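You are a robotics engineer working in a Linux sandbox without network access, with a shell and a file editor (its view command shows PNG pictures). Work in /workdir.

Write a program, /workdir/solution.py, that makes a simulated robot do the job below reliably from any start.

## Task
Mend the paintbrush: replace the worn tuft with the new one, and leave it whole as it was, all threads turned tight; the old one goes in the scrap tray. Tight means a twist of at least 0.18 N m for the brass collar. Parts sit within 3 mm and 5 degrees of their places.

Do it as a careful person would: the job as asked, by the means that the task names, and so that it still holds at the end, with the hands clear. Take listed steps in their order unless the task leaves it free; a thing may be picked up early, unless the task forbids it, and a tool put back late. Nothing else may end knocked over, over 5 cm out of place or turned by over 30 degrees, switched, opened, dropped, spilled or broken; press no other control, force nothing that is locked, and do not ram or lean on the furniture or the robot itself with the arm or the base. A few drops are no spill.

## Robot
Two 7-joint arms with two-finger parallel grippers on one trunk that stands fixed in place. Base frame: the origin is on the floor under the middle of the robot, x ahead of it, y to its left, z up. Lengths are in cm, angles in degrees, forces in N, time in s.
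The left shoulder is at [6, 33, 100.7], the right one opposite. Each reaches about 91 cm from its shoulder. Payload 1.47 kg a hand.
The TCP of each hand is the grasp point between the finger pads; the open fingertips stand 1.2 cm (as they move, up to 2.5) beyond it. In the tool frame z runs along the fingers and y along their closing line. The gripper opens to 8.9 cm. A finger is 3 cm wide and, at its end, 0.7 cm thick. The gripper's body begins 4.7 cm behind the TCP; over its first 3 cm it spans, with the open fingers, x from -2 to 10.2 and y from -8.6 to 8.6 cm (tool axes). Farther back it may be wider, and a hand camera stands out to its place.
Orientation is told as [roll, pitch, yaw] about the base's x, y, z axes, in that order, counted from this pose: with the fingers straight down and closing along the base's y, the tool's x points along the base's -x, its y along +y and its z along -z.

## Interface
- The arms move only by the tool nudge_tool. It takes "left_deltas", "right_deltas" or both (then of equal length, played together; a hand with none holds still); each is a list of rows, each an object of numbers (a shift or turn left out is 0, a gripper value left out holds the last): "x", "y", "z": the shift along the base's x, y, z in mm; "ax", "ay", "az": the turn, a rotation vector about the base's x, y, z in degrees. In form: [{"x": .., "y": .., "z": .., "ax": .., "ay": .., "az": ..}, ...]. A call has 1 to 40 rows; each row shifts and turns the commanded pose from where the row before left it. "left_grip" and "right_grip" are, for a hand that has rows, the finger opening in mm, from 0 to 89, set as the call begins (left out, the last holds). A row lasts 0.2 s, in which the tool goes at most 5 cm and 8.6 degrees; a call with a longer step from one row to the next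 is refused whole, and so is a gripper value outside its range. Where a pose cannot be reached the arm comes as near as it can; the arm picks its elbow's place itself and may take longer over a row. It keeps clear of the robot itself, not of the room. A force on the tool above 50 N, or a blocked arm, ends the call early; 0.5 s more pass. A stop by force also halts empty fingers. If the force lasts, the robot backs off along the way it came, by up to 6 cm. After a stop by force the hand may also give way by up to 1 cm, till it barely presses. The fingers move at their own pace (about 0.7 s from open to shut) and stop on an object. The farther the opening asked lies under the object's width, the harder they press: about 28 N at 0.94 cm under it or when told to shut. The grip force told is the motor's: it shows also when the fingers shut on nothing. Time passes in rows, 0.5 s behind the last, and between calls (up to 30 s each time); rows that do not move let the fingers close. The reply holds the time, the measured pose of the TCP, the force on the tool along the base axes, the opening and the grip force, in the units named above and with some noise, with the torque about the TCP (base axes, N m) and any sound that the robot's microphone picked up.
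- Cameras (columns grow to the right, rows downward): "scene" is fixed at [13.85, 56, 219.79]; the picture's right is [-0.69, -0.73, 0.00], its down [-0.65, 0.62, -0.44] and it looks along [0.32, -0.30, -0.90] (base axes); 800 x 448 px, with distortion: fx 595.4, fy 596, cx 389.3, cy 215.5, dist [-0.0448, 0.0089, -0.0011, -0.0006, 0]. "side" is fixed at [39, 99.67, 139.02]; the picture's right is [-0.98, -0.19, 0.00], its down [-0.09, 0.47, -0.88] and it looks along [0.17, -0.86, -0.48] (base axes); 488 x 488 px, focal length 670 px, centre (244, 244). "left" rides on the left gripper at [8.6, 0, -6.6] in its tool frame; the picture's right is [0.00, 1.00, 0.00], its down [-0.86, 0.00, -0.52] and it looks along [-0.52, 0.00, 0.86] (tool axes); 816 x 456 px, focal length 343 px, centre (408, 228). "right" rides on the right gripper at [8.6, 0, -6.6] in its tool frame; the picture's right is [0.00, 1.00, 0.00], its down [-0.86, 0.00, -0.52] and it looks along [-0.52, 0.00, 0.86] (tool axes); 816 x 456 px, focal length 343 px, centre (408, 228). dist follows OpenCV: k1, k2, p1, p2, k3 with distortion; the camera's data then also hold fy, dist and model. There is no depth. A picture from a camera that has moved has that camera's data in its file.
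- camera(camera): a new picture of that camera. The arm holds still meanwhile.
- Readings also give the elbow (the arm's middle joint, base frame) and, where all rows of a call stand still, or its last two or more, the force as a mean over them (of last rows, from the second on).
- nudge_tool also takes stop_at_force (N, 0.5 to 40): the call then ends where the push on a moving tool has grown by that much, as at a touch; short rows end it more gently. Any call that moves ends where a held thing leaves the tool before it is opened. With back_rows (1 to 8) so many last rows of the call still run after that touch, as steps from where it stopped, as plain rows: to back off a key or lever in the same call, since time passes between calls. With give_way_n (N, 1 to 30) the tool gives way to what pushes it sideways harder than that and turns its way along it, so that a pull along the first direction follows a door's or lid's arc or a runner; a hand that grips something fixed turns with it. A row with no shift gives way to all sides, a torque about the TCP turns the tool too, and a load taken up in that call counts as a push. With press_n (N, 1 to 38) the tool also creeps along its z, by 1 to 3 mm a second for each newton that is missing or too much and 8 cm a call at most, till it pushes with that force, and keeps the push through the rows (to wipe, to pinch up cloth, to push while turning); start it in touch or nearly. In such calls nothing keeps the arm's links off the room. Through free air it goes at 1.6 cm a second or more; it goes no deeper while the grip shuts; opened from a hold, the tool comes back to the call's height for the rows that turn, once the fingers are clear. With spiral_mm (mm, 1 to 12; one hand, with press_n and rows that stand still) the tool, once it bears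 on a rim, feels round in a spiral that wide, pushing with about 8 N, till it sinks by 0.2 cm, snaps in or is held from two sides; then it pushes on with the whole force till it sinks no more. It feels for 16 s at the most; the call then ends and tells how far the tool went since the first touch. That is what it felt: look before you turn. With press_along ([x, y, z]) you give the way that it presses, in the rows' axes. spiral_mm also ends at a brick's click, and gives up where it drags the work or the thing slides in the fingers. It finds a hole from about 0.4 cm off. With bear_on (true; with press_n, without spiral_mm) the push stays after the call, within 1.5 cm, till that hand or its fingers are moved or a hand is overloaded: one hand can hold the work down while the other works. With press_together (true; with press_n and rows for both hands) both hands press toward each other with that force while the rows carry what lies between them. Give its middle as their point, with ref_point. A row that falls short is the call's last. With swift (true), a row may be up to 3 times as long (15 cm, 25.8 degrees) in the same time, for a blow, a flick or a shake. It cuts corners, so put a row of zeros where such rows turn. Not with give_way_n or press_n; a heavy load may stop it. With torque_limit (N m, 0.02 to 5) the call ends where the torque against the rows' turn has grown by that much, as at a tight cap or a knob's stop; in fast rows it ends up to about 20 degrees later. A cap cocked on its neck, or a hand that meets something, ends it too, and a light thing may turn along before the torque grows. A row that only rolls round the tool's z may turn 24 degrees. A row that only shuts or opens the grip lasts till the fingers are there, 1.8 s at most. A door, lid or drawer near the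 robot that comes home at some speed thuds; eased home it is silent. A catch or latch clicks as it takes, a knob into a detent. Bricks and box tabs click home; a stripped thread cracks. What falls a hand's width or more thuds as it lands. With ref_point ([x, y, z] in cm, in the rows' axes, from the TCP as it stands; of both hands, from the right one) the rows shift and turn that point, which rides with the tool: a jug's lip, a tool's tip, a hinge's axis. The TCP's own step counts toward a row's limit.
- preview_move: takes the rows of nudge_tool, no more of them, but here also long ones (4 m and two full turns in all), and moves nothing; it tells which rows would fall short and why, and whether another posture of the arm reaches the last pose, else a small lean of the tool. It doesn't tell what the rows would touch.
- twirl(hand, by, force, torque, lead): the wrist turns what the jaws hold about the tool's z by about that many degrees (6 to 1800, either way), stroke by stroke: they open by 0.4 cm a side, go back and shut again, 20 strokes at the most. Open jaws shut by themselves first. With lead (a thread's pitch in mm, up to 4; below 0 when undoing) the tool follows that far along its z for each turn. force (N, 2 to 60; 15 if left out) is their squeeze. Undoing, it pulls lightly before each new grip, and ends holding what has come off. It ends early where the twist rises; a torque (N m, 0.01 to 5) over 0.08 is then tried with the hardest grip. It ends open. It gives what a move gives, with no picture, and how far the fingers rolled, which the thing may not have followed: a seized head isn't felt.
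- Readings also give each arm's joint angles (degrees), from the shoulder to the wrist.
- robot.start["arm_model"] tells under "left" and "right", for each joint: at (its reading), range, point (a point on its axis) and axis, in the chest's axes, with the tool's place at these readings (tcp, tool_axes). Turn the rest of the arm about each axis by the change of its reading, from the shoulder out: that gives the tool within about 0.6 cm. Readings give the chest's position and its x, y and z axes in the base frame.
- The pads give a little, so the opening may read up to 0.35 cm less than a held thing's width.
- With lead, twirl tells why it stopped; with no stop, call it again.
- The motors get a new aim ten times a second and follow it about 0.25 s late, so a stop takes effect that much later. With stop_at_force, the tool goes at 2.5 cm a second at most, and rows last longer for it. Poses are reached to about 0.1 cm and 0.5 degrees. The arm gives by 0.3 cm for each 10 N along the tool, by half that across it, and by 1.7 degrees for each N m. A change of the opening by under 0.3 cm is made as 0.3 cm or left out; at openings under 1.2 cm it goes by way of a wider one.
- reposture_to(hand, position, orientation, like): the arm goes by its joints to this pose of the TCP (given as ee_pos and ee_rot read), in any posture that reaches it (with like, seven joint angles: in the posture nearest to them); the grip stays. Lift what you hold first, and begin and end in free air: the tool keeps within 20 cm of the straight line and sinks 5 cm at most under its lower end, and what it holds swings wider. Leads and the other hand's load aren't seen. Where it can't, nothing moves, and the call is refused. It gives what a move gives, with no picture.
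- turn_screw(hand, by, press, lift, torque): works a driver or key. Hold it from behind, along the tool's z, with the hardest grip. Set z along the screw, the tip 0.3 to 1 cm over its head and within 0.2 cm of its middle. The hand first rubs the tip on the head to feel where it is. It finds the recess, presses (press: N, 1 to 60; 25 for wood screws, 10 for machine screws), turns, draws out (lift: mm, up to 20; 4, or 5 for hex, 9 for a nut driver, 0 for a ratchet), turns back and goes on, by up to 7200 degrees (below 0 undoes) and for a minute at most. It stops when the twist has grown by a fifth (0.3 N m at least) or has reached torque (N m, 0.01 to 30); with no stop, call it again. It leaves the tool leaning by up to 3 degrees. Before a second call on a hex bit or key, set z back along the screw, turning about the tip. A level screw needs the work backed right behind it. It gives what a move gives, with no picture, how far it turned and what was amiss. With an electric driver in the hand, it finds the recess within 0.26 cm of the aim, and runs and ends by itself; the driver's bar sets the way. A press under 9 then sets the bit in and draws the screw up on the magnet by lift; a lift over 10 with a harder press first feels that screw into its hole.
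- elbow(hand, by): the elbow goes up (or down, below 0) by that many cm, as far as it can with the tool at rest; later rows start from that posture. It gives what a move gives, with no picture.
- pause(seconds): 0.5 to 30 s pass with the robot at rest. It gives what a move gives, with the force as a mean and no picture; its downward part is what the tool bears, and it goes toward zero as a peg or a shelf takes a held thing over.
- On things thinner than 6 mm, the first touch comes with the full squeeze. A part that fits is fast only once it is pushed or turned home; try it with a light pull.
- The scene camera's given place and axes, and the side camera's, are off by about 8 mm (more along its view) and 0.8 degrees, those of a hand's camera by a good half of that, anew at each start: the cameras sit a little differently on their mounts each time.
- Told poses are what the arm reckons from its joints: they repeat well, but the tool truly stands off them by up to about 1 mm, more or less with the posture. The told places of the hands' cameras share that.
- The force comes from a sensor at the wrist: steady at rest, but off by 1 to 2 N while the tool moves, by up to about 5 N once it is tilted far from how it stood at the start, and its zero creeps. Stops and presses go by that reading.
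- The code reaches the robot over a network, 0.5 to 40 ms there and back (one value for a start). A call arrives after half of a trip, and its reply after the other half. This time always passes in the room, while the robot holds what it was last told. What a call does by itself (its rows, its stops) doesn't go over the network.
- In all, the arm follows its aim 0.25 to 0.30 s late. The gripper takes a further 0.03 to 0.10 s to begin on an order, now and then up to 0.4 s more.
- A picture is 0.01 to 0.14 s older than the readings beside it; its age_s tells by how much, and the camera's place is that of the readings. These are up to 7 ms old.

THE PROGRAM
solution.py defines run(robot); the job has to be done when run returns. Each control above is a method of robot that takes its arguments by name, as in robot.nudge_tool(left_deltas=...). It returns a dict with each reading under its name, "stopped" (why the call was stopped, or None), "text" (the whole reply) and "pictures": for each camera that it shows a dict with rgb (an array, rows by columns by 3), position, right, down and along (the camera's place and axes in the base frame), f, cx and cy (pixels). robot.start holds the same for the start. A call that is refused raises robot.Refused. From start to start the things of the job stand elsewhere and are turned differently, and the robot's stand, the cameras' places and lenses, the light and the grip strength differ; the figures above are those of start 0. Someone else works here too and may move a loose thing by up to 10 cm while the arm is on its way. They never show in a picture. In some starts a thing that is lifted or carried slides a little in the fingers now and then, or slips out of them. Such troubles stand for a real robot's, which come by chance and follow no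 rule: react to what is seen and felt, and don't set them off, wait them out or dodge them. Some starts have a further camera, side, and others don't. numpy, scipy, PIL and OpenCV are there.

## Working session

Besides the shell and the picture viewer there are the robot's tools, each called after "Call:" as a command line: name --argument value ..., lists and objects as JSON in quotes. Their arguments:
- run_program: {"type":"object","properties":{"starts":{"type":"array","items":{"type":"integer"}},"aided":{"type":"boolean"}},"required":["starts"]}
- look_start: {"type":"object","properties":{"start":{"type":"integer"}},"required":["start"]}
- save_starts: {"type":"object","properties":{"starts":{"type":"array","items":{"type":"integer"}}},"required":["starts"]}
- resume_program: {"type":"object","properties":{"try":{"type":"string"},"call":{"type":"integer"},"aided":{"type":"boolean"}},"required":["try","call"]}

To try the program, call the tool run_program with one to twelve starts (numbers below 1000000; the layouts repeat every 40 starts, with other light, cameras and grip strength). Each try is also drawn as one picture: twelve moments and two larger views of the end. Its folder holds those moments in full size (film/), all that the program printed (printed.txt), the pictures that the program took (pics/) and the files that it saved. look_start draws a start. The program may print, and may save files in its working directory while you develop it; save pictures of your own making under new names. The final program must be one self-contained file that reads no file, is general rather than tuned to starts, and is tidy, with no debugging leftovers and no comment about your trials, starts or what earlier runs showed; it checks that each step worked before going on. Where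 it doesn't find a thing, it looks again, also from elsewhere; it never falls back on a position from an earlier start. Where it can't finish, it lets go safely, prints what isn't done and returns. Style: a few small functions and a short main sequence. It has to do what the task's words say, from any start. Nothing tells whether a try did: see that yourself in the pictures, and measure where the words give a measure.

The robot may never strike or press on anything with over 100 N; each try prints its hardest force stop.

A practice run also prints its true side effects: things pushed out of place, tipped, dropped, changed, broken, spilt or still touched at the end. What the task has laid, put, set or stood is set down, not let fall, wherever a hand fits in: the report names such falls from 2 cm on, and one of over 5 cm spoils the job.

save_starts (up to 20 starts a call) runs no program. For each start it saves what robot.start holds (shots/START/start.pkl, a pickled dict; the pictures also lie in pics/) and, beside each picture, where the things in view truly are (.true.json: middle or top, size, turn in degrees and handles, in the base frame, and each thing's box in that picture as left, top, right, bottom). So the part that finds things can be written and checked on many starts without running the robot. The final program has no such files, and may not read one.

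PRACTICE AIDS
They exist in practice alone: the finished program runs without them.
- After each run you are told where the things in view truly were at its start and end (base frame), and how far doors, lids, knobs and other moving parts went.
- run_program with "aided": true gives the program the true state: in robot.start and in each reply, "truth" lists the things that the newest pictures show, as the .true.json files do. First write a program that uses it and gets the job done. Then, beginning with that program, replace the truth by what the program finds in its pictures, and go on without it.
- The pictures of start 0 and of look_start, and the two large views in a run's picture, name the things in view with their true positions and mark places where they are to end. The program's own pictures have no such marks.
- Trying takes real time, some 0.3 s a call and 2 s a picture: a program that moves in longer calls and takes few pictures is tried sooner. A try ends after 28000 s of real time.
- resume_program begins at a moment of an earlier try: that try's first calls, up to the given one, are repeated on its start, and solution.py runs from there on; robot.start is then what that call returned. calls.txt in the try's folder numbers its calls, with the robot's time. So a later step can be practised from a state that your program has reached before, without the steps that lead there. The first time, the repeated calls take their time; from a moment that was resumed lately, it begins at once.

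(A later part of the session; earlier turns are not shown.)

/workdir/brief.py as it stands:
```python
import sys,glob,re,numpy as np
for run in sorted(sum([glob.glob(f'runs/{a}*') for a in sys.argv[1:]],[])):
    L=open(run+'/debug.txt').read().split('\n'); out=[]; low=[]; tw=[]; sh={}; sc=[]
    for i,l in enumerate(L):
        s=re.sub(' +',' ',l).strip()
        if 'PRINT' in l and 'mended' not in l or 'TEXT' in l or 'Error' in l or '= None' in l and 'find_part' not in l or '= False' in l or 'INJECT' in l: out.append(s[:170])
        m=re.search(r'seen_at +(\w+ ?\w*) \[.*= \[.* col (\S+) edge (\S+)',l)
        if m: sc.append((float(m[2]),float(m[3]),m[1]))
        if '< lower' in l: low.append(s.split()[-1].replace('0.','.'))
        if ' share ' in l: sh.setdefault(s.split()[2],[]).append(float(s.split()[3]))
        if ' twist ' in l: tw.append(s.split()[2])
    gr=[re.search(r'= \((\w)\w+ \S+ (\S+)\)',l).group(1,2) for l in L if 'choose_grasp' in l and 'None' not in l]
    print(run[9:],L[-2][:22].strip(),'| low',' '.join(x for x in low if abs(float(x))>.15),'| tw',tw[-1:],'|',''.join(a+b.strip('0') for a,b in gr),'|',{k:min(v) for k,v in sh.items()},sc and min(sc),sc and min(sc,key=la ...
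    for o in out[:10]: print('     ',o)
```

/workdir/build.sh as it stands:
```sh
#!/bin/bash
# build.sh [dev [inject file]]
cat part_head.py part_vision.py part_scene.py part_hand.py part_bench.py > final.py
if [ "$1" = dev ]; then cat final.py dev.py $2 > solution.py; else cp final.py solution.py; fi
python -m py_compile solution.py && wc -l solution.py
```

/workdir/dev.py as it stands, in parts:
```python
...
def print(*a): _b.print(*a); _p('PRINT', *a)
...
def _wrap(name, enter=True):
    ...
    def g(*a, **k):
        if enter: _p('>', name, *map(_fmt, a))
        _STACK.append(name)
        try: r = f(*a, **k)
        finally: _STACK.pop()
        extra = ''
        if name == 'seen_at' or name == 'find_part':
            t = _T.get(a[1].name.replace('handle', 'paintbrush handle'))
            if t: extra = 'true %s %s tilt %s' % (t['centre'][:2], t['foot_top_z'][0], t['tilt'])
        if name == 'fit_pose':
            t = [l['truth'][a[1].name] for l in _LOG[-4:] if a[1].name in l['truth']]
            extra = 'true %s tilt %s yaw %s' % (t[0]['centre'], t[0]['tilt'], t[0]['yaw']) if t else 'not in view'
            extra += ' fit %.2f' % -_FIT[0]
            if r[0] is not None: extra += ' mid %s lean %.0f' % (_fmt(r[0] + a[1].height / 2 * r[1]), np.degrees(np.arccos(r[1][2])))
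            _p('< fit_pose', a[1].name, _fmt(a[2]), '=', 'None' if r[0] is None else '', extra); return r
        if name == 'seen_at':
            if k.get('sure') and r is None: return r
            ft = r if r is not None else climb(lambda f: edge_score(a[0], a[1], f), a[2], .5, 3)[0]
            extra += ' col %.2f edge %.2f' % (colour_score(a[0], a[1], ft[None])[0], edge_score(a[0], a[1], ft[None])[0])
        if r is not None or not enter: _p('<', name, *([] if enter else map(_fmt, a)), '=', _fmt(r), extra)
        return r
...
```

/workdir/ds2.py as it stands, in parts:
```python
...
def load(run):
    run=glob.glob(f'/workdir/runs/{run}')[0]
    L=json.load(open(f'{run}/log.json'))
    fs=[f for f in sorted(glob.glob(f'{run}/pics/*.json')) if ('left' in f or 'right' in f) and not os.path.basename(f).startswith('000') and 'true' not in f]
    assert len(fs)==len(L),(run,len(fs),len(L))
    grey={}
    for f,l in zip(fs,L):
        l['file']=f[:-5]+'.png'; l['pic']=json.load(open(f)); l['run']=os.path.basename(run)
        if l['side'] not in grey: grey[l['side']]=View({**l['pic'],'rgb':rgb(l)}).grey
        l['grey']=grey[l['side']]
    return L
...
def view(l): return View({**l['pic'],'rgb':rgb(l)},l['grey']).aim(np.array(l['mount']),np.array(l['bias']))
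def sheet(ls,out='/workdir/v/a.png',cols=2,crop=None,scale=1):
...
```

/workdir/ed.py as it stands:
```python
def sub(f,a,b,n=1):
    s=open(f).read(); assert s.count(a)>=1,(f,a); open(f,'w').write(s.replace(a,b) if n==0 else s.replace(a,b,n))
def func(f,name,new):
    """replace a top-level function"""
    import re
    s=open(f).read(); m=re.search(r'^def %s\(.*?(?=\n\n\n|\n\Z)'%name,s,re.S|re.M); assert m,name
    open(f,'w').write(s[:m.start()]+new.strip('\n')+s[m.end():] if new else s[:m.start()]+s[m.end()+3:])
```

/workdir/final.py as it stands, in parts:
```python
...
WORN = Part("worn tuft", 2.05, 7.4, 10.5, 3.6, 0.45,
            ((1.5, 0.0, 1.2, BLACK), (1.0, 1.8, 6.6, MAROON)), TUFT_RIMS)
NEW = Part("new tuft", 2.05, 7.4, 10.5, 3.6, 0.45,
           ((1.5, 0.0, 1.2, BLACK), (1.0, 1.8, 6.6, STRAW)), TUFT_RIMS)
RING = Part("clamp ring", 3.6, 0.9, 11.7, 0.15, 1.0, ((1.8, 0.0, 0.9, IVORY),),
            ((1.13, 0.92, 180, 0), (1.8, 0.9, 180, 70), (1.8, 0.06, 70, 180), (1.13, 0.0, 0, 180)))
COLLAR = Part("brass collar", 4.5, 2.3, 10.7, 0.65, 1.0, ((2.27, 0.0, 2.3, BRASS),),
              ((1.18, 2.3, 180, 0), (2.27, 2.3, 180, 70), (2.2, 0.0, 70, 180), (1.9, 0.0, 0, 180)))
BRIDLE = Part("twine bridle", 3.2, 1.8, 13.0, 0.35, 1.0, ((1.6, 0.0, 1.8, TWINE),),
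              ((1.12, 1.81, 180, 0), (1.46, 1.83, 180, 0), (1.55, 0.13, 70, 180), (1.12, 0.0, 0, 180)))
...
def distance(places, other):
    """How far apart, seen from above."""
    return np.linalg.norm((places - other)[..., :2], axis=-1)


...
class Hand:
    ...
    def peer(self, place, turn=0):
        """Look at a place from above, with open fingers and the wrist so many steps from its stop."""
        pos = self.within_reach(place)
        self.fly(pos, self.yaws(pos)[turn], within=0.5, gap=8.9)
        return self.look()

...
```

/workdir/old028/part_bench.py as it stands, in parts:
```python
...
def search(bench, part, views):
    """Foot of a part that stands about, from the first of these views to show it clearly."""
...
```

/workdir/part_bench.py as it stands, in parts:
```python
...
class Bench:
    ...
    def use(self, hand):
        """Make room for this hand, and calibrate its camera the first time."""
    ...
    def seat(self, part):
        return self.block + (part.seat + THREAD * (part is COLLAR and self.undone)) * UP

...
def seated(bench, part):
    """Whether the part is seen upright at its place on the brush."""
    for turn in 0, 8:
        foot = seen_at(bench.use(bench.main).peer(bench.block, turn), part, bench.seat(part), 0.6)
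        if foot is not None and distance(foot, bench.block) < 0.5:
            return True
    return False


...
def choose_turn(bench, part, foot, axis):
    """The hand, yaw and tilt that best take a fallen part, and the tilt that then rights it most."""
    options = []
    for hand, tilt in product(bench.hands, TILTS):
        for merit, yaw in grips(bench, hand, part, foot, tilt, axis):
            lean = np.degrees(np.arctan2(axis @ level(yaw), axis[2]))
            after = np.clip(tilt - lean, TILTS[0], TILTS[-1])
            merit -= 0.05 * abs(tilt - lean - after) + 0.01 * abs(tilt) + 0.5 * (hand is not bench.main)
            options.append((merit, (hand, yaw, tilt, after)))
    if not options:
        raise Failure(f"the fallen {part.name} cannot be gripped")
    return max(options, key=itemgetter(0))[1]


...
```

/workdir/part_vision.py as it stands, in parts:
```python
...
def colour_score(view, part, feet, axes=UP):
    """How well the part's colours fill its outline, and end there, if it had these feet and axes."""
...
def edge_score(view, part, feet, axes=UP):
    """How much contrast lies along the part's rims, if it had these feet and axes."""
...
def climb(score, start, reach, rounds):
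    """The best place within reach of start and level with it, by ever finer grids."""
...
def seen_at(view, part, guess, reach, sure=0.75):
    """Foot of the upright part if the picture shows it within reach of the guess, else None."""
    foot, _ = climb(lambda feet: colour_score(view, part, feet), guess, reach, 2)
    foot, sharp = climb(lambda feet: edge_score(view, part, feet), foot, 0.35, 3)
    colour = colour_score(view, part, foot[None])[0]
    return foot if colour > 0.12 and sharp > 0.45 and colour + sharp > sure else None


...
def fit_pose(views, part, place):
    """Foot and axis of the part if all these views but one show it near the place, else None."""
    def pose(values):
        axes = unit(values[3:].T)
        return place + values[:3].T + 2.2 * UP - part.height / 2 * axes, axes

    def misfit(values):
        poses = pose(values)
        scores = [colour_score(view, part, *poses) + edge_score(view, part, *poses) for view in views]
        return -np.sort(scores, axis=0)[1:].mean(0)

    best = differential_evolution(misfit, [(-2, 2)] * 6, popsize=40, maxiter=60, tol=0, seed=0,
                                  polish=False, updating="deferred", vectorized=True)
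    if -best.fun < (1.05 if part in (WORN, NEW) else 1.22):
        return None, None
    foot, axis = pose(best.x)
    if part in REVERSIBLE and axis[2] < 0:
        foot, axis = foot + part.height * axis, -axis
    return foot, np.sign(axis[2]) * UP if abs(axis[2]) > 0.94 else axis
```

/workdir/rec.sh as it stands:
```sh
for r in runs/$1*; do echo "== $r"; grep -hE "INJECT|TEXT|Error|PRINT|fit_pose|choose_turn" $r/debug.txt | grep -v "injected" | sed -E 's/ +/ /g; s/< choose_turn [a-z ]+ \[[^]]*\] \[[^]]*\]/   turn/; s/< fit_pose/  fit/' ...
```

```bash
cd /workdir && bash rec.sh 033
```

```text
== runs/033_start314
 135.7 INJECT drop brass collar [-2.2 -1.1 0. ]
 139.4 TEXT ['heard: thud, thud, thud, thud'] [57.84, -10.02, 95.87] [38.8, 19.5, -14.4, 94.1, -2.6, 66.8, -88.0]
 172.6   fit brass collar [59.51, -11.01, 79.0] = None true [2.5, -17.2, 6.9] tilt 90 yaw 114.0 fit 0.69
 198.2   fit brass collar [57.91, -7.01, 79.0] = None true [2.5, -17.2, 6.9] tilt 90 yaw 114.0 fit 0.67
 222.1   fit brass collar [61.51, -7.81, 79.0] = None true [2.5, -17.2, 6.9] tilt 90 yaw 114.0 fit 0.70
 248.2   fit brass collar [63.91, -9.41, 74.0] = None true [2.5, -17.2, 6.9] tilt 90 yaw 114.0 fit 0.60
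 273.1   fit brass collar [57.11, -10.21, 79.0] = None true [2.5, -17.2, 6.9] tilt 90 yaw 114.0 fit 0.73
 303.8   fit brass collar [59.11, -9.01, 79.0] = None true [2.5, -17.2, 6.9] tilt 90 yaw 114.0 fit 0.66
 343.2   fit brass collar [62.71, -12.21, 79.0] = None true [2.5, -17.2, 6.9] tilt 90 yaw 114.0 fit 0.60
 364.0 PRINT Stopped: the brass collar is not found. Not done: unscrew the brass collar; take off the clamp ring; put the worn tuft in the scrap tray; set in the new tuft; put back the clamp
== runs/033_start315
 140.3 INJECT drop brass collar [-1.6 0.1 0. ]
 145.8 TEXT ['heard: thud, thud'] [63.42, 6.1, 95.87] [42.9, 38.1, -23.4, 67.6, 5.8, 78.3, -82.8]
 173.8 PRINT Trying again: the brass collar is not between the fingers.
 211.8   fit brass collar [63.44, 11.97, 74.0] = true [63.3, 12.6, 76.2] tilt 90 yaw 170.0 fit 1.32 mid [63.34, 12.59, 76.18] lean 92
 211.8 PRINT Stopped: the fallen brass collar cannot be gripped. Not done: unscrew the brass collar; take off the clamp ring; put the worn tuft in the scrap tray; set in the new tuft; put ba
== runs/033_start316
 140.8 INJECT drop brass collar [ 0.4 -4.7 0. ]
 147.3 TEXT ['heard: thud'] [60.51, -3.74, 95.9] [43.1, 39.9, -11.8, 62.7, 1.5, 77.1, -100.4]
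 189.1   fit brass collar [63.29, -11.05, 74.0] = true [62.9, -10.8, 75.1] tilt 180 yaw -150.0 fit 1.51 mid [62.85, -10.94, 75.4] lean 180
 189.1    turn = (left 102.30 20 -30.00) 
 275.1   fit brass collar [56.89, -10.25, 74.0] = true [56.6, -10.0, 75.1] tilt 180 yaw 103.0 fit 1.48 mid [56.57, -10.19, 75.57] lean 158
 275.1    turn = (left 59.86 0 50.00) 
 353.3   fit brass collar [56.49, -11.05, 74.0] = true [56.4, -10.7, 75.1] tilt 180 yaw -161.0 fit 1.48 mid [56.63, -10.58, 75.52] lean 180
 353.3    turn = (left 189.28 50 -30.00) 
 435.9   fit brass collar [54.49, -9.85, 74.0] = true [54.5, -9.7, 76.3] tilt 90 yaw 88.0 fit 1.43 mid [54.54, -9.85, 76.2] lean 89
 435.9    turn = (left 177.91 0 50.00) 
 513.5   fit brass collar [52.89, -9.45, 74.0] = true [52.7, -9.7, 75.1] tilt 0 yaw 154.0 fit 1.58 mid [52.71, -9.76, 75.2] lean 0
 527.9 INJECT drop clamp ring [ 2. -6.6 0. ]
 534.5 TEXT ['heard: thud'] [62.07, -5.61, 95.8] [41.9, 52.5, -15.9, 41.3, 9.5, 88.2, -72.9]
 571.4   fit clamp ring [60.49, 30.55, 74.0] = None true [62.0, -11.5, 74.4] tilt 180 yaw 6.0 fit 0.90
 597.6   fit clamp ring [62.09, -11.45, 74.0] = true [62.0, -11.5, 74.4] tilt 180 yaw 6.0 fit 1.65 mid [62.08, -11.55, 74.47] lean 0
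 806.2 INJECT drop clamp ring [-3.2 -1.4 0. ]
 810.5 TEXT ['heard: thud'] [56.88, -0.31, 95.72] [41.2, 27.0, -11.0, 83.0, 5.3, 70.1, -42.9]
 843.3   fit clamp ring [50.89, -0.25, 74.0] = true [50.2, 0.0, 75.6] tilt 131 yaw -120.0 fit 1.61 mid [50.33, -0.18, 75.65] lean 49
 843.3    turn = (left 143.19 0 48.98) 
 917.1   fit clamp ring [46.89, 8.95, 74.0] = true [46.9, 9.1, 74.4] tilt 180 yaw -126.0 fit 1.63 mid [47.0, 8.98, 74.4] lean 0
 975.9 INJECT drop brass collar [-3. 4.6 0. ]
 979.8 TEXT ['heard: thud, thud, thud, thud'] [57.15, 5.51, 95.88] [20.8, 29.3, 7.9, 77.7, 0.7, 80.9, -150.5]
1003.9   fit brass collar [59.69, 0.15, 79.0] = None true [24.6, 17.3, 1.1] tilt 0 yaw 128.0 fit 0.68
1029.6   fit brass collar [63.69, 3.75, 79.0] = None true [24.6, 17.3, 1.1] tilt 0 yaw 128.0 fit 0.56
1055.6   fit brass collar [66.09, 4.15, 74.0] = None true [24.6, 17.3, 1.1] tilt 0 yaw 128.0 fit 0.39
1099.8   fit brass collar [62.09, 9.35, 74.0] = None true [24.6, 17.3, 1.1] tilt 0 yaw 128.0 fit 0.38
1132.2   fit brass collar [61.29, 4.55, 79.0] = None true [24.6, 17.3, 1.1] tilt 0 yaw 128.0 fit 0.74
1156.9   fit brass collar [61.29, 2.15, 79.0] = None true [24.6, 17.3, 1.1] tilt 0 yaw 128.0 fit 0.68
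1179.8   fit brass collar [60.09, -1.85, 79.0] = None true [24.6, 17.3, 1.1] tilt 0 yaw 128.0 fit 0.72
1205.5 PRINT Stopped: the brass collar is not found. Not done: screw the brass collar tight; put back the twine bridle.
== runs/033_start317
 140.6 INJECT drop brass collar [-3.5 -4.3 0. ]
 145.0 TEXT ['heard: thud'] [56.56, -13.36, 95.86] [42.8, 18.4, -20.7, 95.8, -3.3, 70.7, -67.6]
 178.0   fit brass collar [52.86, -26.23, 74.0] = true [52.8, -26.0, 75.1] tilt 180 yaw 166.0 fit 1.44 mid [52.81, -26.0, 75.52] lean 180
 178.0    turn = (right -51.49 50 -30.00) 
 254.3   fit brass collar [61.26, 2.57, 74.0] = true [61.1, 2.5, 76.3] tilt 90 yaw -107.0 fit 1.39 mid [61.12, 2.48, 76.5] lean 91
 254.3    turn = (right -196.47 0 50.00) 
 336.0   fit brass collar [59.26, 4.17, 74.0] = true [59.4, 4.0, 75.1] tilt 0 yaw -64.0 fit 1.52 mid [59.39, 3.91, 75.27] lean 0
 351.7 INJECT drop clamp ring [-0.8 1.7 0. ]
 356.8 TEXT ['heard: thud'] [59.32, -7.32, 95.8] [42.4, 22.1, -22.3, 92.4, 15.4, 63.7, -60.5]
 389.4   fit clamp ring [51.26, 3.37, 74.4] = None true [52.4, 30.5, 75.1] tilt 22 yaw -15.0 fit 1.15
 427.3   fit clamp ring [66.86, 21.37, 74.0] = None true [52.4, 30.5, 75.1] tilt 22 yaw -15.0 fit 0.88
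 460.8   fit clamp ring [68.86, 20.57, 74.0] = None true [52.4, 30.5, 75.1] tilt 22 yaw -15.0 fit 0.89
 494.2   fit clamp ring [71.26, 20.57, 74.0] = None true [52.4, 30.5, 75.1] tilt 22 yaw -15.0 fit 0.89
 521.3   fit clamp ring [72.86, -15.43, 74.0] = true [52.4, 30.5, 75.1] tilt 22 yaw -15.0 fit 1.31 mid [74.63, -17.16, 75.63] lean 84
 521.3 PRINT Stopped: the fallen clamp ring cannot be gripped. Not done: take off the clamp ring; put the worn tuft in the scrap tray; set in the new tuft; put back the clamp ring; screw the
== runs/033_start318
 147.9 INJECT drop brass collar [-3.5 -5.9 0. ]
 155.0 TEXT ['heard: thud'] [56.65, -5.03, 95.93] [45.4, 30.2, -9.5, 78.5, 0.3, 67.8, -129.5]
 194.1   fit brass collar [58.0, -0.6, 79.0] = None true [41.3, -38.2, 75.1] tilt 180 yaw 29.0 fit 0.70
 219.8   fit brass collar [58.0, 2.6, 79.0] = None true [41.3, -38.2, 75.1] tilt 180 yaw 29.0 fit 0.70
 245.1   fit brass collar [61.2, -0.6, 79.0] = None true [41.3, -38.2, 75.1] tilt 180 yaw 29.0 fit 0.66
 270.3   fit brass collar [60.4, 2.6, 79.0] = None true [41.3, -38.2, 75.1] tilt 180 yaw 29.0 fit 0.68
 320.0   fit brass collar [64.0, 0.6, 74.0] = None true [41.3, -38.2, 75.1] tilt 180 yaw 29.0 fit 0.65
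 367.8 PRINT Stopped: the brass collar is not found. Not done: unscrew the brass collar; take off the clamp ring; put the worn tuft in the scrap tray; set in the new tuft; put back the clamp
== runs/033_start319
 141.5 INJECT drop brass collar [-3. 1.8 0. ]
 148.4 TEXT ['heard: thud, thud'] [62.01, 2.83, 95.86] [30.3, 42.8, -8.6, 56.4, 12.7, 87.9, -136.0]
 190.2   fit brass collar [66.59, 1.03, 79.0] = None true [-34.9, 131.6, 1.1] tilt 180 yaw 144.0 fit 0.64
 215.6   fit brass collar [62.99, -0.57, 79.0] = None true [-34.9, 131.6, 1.1] tilt 180 yaw 144.0 fit 0.69
 241.4   fit brass collar [62.99, 2.63, 79.0] = None true [-34.9, 131.6, 1.1] tilt 180 yaw 144.0 fit 0.70
 268.1   fit brass collar [66.59, -1.37, 79.0] = None true [-34.9, 131.6, 1.1] tilt 180 yaw 144.0 fit 0.74
 317.0   fit brass collar [68.99, 1.83, 74.0] = None true [-34.9, 131.6, 1.1] tilt 180 yaw 144.0 fit 0.70
 350.2   fit brass collar [64.99, 2.63, 79.0] = None true [-34.9, 131.6, 1.1] tilt 180 yaw 144.0 fit 0.65
 385.8 PRINT Stopped: the brass collar is not found. Not done: unscrew the brass collar; take off the clamp ring; put the worn tuft in the scrap tray; set in the new tuft; put back the clamp
```

```bash
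cd /workdir && sed -n '/INJECT/,/search_fallen/p' runs/033_start315/debug.txt | cut -c1-190; python - <<'E'
from ds2 import *
L=load('033_start315')
ls=[l for l in L if 146<l['t']<178][:8]
sheet(ls,cols=4,crop=(200,0,616,456))
E
```

```text
 140.3    INJECT drop brass collar [-1.6  0.1  0. ]
 145.8    TEXT ['heard: thud, thud'] [63.42, 6.1, 95.87] [42.9, 38.1, -23.4, 67.6, 5.8, 78.3, -82.8]
 145.8  PRINT Trying again: injected.
 145.8  > recover  brass collar
 150.1    < seen_at  brass collar [65.04, 5.97, 85.17] 0.60 = None true [63.3, 12.6] 73.4 tilt 90 col 0.23 edge 0.43
 153.0    < seen_at  brass collar [65.04, 5.97, 85.17] 0.60 = [64.87, 5.82, 85.17] true [63.3, 12.6] 73.4 tilt 90 col 0.33 edge 0.51
 153.0  > unscrew  brass collar
 155.9    < seen_at  brass collar [65.04, 5.97, 85.17] 0.60 = None true [63.3, 12.6] 73.4 tilt 90 col 0.26 edge 0.44
 158.7    < seen_at  brass collar [65.04, 5.97, 85.17] 0.60 = [64.97, 5.78, 85.17] true [63.3, 12.6] 73.4 tilt 90 col 0.31 edge 0.49
 166.4    < seen_at  brass collar [65.04, 5.97, 85.17] 0.60 = None true [63.3, 12.6] 73.4 tilt 90 col 0.00 edge 0.40
 168.9    < seen_at  brass collar [65.04, 5.97, 85.17] 0.60 = None true [63.3, 12.6] 73.4 tilt 90 col 0.00 edge 0.38
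 173.8  PRINT Trying again: the brass collar is not between the fingers.
 173.8  > recover  brass collar
 183.3    < seen_at  brass collar [65.04, 5.97, 85.17] 0.60 = None true [63.3, 12.6] 73.4 tilt 90 col 0.20 edge 0.44
 186.2    < seen_at  brass collar [65.04, 5.97, 85.17] 0.60 = None true [63.3, 12.6] 73.4 tilt 90 col 0.36 edge 0.46
 186.2    > search_fallen  brass collar [65.04, 5.97, 85.17]
```

View /workdir/v/a.png

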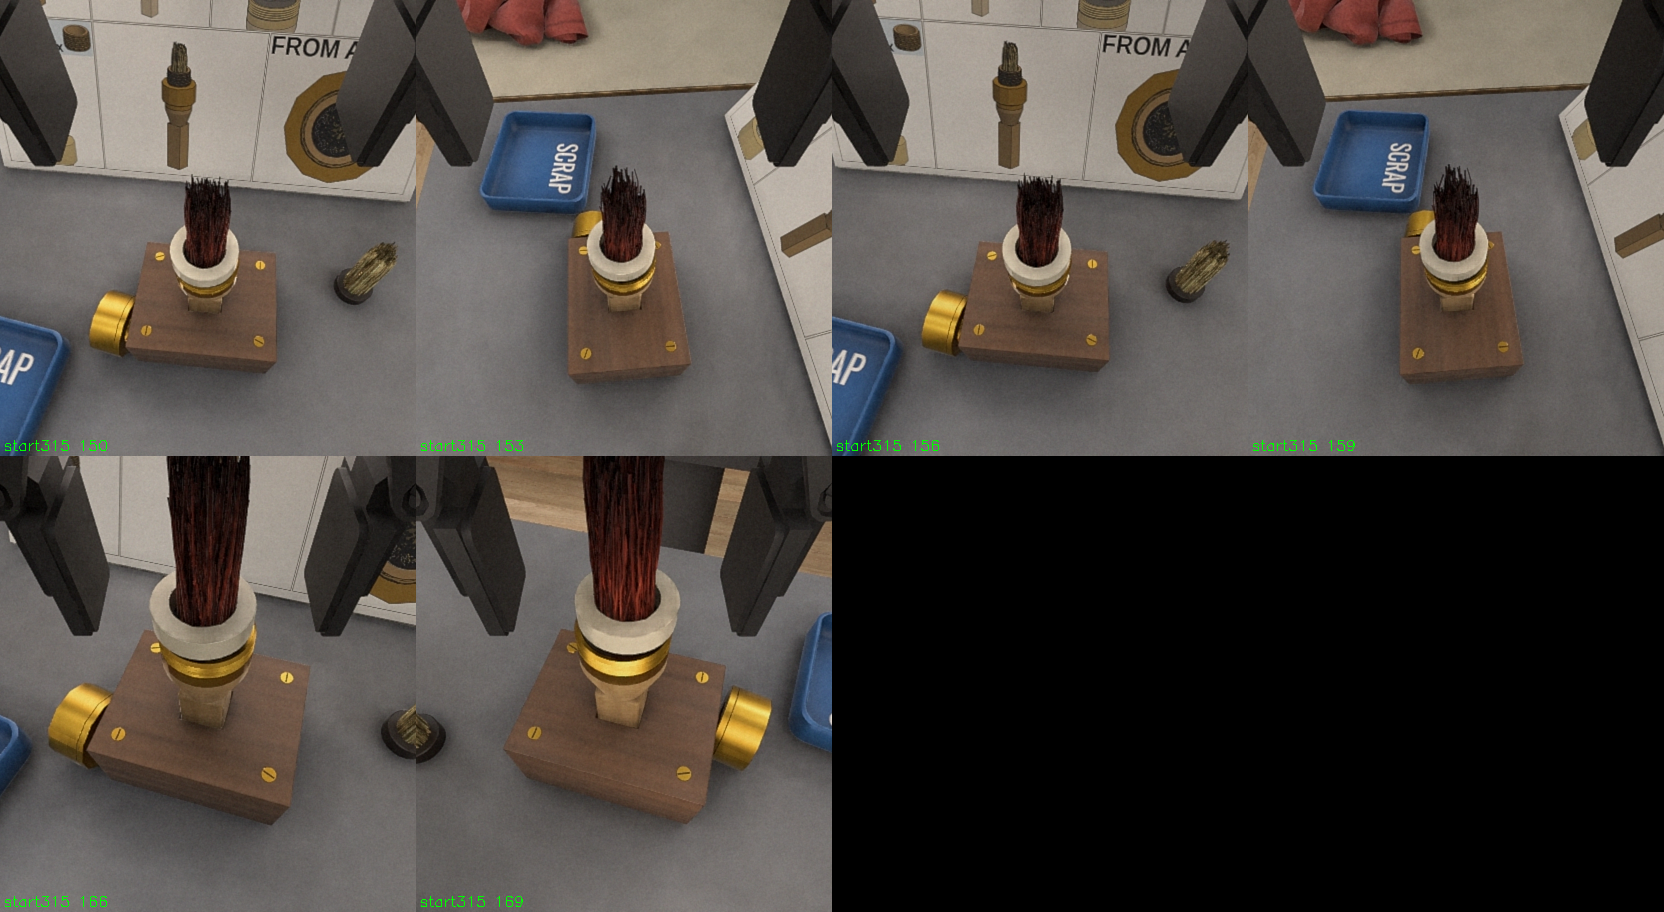

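```bash
cd /workdir && cat > t9.py <<'E'
from ds2 import *
import collections
P=[NEW,RING,COLLAR,BRIDLE,WORN]; res=collections.defaultdict(list)
for run in sorted(glob.glob('runs/02[0-9]*')+glob.glob('runs/03[23]*')):
    if not os.path.exists(run+'/log.json'): continue
    try: L=load(os.path.basename(run))
    except Exception as e: continue
    hs=[l['truth']['paintbrush handle']['centre'] for l in L if 'paintbrush handle' in l['truth']]
    if not hs: continue
    blk=np.array([*hs[0][:2],74]); state={}
    for l in L:
        state.update(l['truth'])
        if l['gap']<8.5 or distance(np.array(l['pos']),blk)>3 or l['pos'][2]<94 or not any(l['mount']) or 'survey' in l['tag']: continue
        on={p.name: p.name in l['truth'] and distance(np.array(l['truth'][p.name]['centre']),blk)<1 and l['truth'][p.name]['centre'][2]>84 for p in P}
        v=view(l)
        for p in P:
            if p is RING and on['brass collar'] or p in (NEW,WORN) and (on['clamp ring'] or on['brass collar']) or p is COLLAR and on['twine bridle']: continue
            if p is RING and not (on['new tuft'] or on['worn tuft']) or p is COLLAR and not (on['clamp ring'] or on['brass collar']) or p is BRIDLE and not on['brass collar']: continue
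            if p is NEW and on['worn tuft'] or p is WORN and on['new tuft']: continue
            z=l['truth'][p.name]['foot_top_z'][0] if on[p.name] else 74+p.seat+.47*(p is COLLAR)
            f,_=climb(lambda f:colour_score(v,p,f),np.array([*blk[:2],z]),.6,2); f,e=climb(lambda f:edge_score(v,p,f),f,.35,3); c=colour_score(v,p,f[None])[0]
            res[p.name,on[p.name]].append((round(c+e,2),round(c,2),round(e,2),l['run'][4:],round(l['t'])))
for k in sorted(res):
    r=sorted(res[k]); print(k,len(r),'median',r[len(r)//2][0],[tuple(map(lambda x: float(x) if not isinstance(x,str) else x,x)) for x in (r[:3] if k[1] else r[-3:])])
E
python t9.py
```

```text
('brass collar', np.False_) 79 median 0.64 [(0.82, 0.36000001430511475, 0.46, 'start315', 195.0), (0.84, 0.33000001311302185, 0.51, 'start315', 153.0), (0.85, 0.36000001430511475, 0.49, 'start315', 159.0)]
('brass collar', True) 57 median 1.27 [(1.08, 0.36000001430511475, 0.71, 'start314', 51.0), (1.08, 0.38999998569488525, 0.69, 'start310', 62.0), (1.16, 0.5, 0.66, 'start316', 52.0)]
('clamp ring', False) 17 median 0.52 [(0.54, 0.0, 0.54, 'start316', 546.0), (0.54, 0.07000000029802322, 0.47, 'start205', 332.0), (0.67, 0.09000000357627869, 0.58, 'start316', 555.0)]
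('clamp ring', True) 79 median 1.33 [(1.22, 0.6100000143051147, 0.61, 'start318', 320.0), (1.25, 0.6299999952316284, 0.62, 'start316', 1170.0), (1.25, 0.6499999761581421, 0.6, 'start318', 164.0)]
('new tuft', np.False_) 8 median 0.54 [(0.56, 0.0, 0.56, 'start312', 486.0), (0.59, 0.0, 0.59, 'start312', 492.0), (0.61, 0.0, 0.61, 'start312', 489.0)]
('new tuft', True) 9 median 1.21 [(1.04, 0.28999999165534973, 0.74, 'start1011', 258.0), (1.07, 0.3199999928474426, 0.75, 'start312', 971.0), (1.18, 0.41999998688697815, 0.76, 'start316', 782.0)]
('twine bridle', np.False_) 57 median 0.57 [(0.77, 0.2800000011920929, 0.49, 'start205', 440.0), (0.78, 0.2800000011920929, 0.5, 'start205', 441.0), (0.82, 0.3400000035762787, 0.47, 'start110', 345.0)]
('twine bridle', True) 7 median 1.36 [(1.28, 0.6399999856948853, 0.65, 'start1011', 470.0), (1.32, 0.7200000286102295, 0.6, 'start110', 475.0), (1.35, 0.7300000190734863, 0.63, 'start312', 1480.0)]
('worn tuft', np.False_) 8 median 0.54 [(0.56, 0.0, 0.56, 'start312', 486.0), (0.59, 0.0, 0.59, 'start312', 492.0), (0.61, 0.0, 0.61, 'start312', 489.0)]
('worn tuft', True) 8 median 1.19 [(1.12, 0.3199999928474426, 0.81, 'start316', 555.0), (1.13, 0.36000001430511475, 0.77, 'start316', 546.0), (1.15, 0.3799999952316284, 0.77, 'start317', 365.0)]
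```

```bash
cd /workdir && python - <<'E'
from ed import *
sub('part_bench.py','''        foot = seen_at(bench.use(bench.main).peer(bench.block, turn), part, bench.seat(part), 0.6)
''','''        view = bench.use(bench.main).peer(bench.block, turn)
        foot = seen_at(view, part, bench.seat(part), 0.6, sure=0.93)
''')
sub('part_bench.py','merit -= 0.05 * abs(tilt - lean - after)','merit -= 0.08 * abs(tilt - lean - after)')
sub('part_vision.py','abs(axis[2]) > 0.94','abs(axis[2]) > 0.9')
sub('dev.py',"if k.get('sure') and r is None: return r","if k.get('sure', 0) > 1 and r is None: return r\n            if k.get('sure', 2) < 1: extra += ' SEATED'")
sub('brief.py',"        if '< lower' in l","        if m and 'SEATED' in l: sh.setdefault('seated',[]).append(round(float(m[2])+float(m[3]),2))\n        m2=re.search(r' fit (\\S+) mid',l)\n        if m2: sh.setdefault('fit',[]).append(float(m2[1]))\n        if '< lower' in l")
E
./build.sh dev
```

```text
1073 solution.py
```

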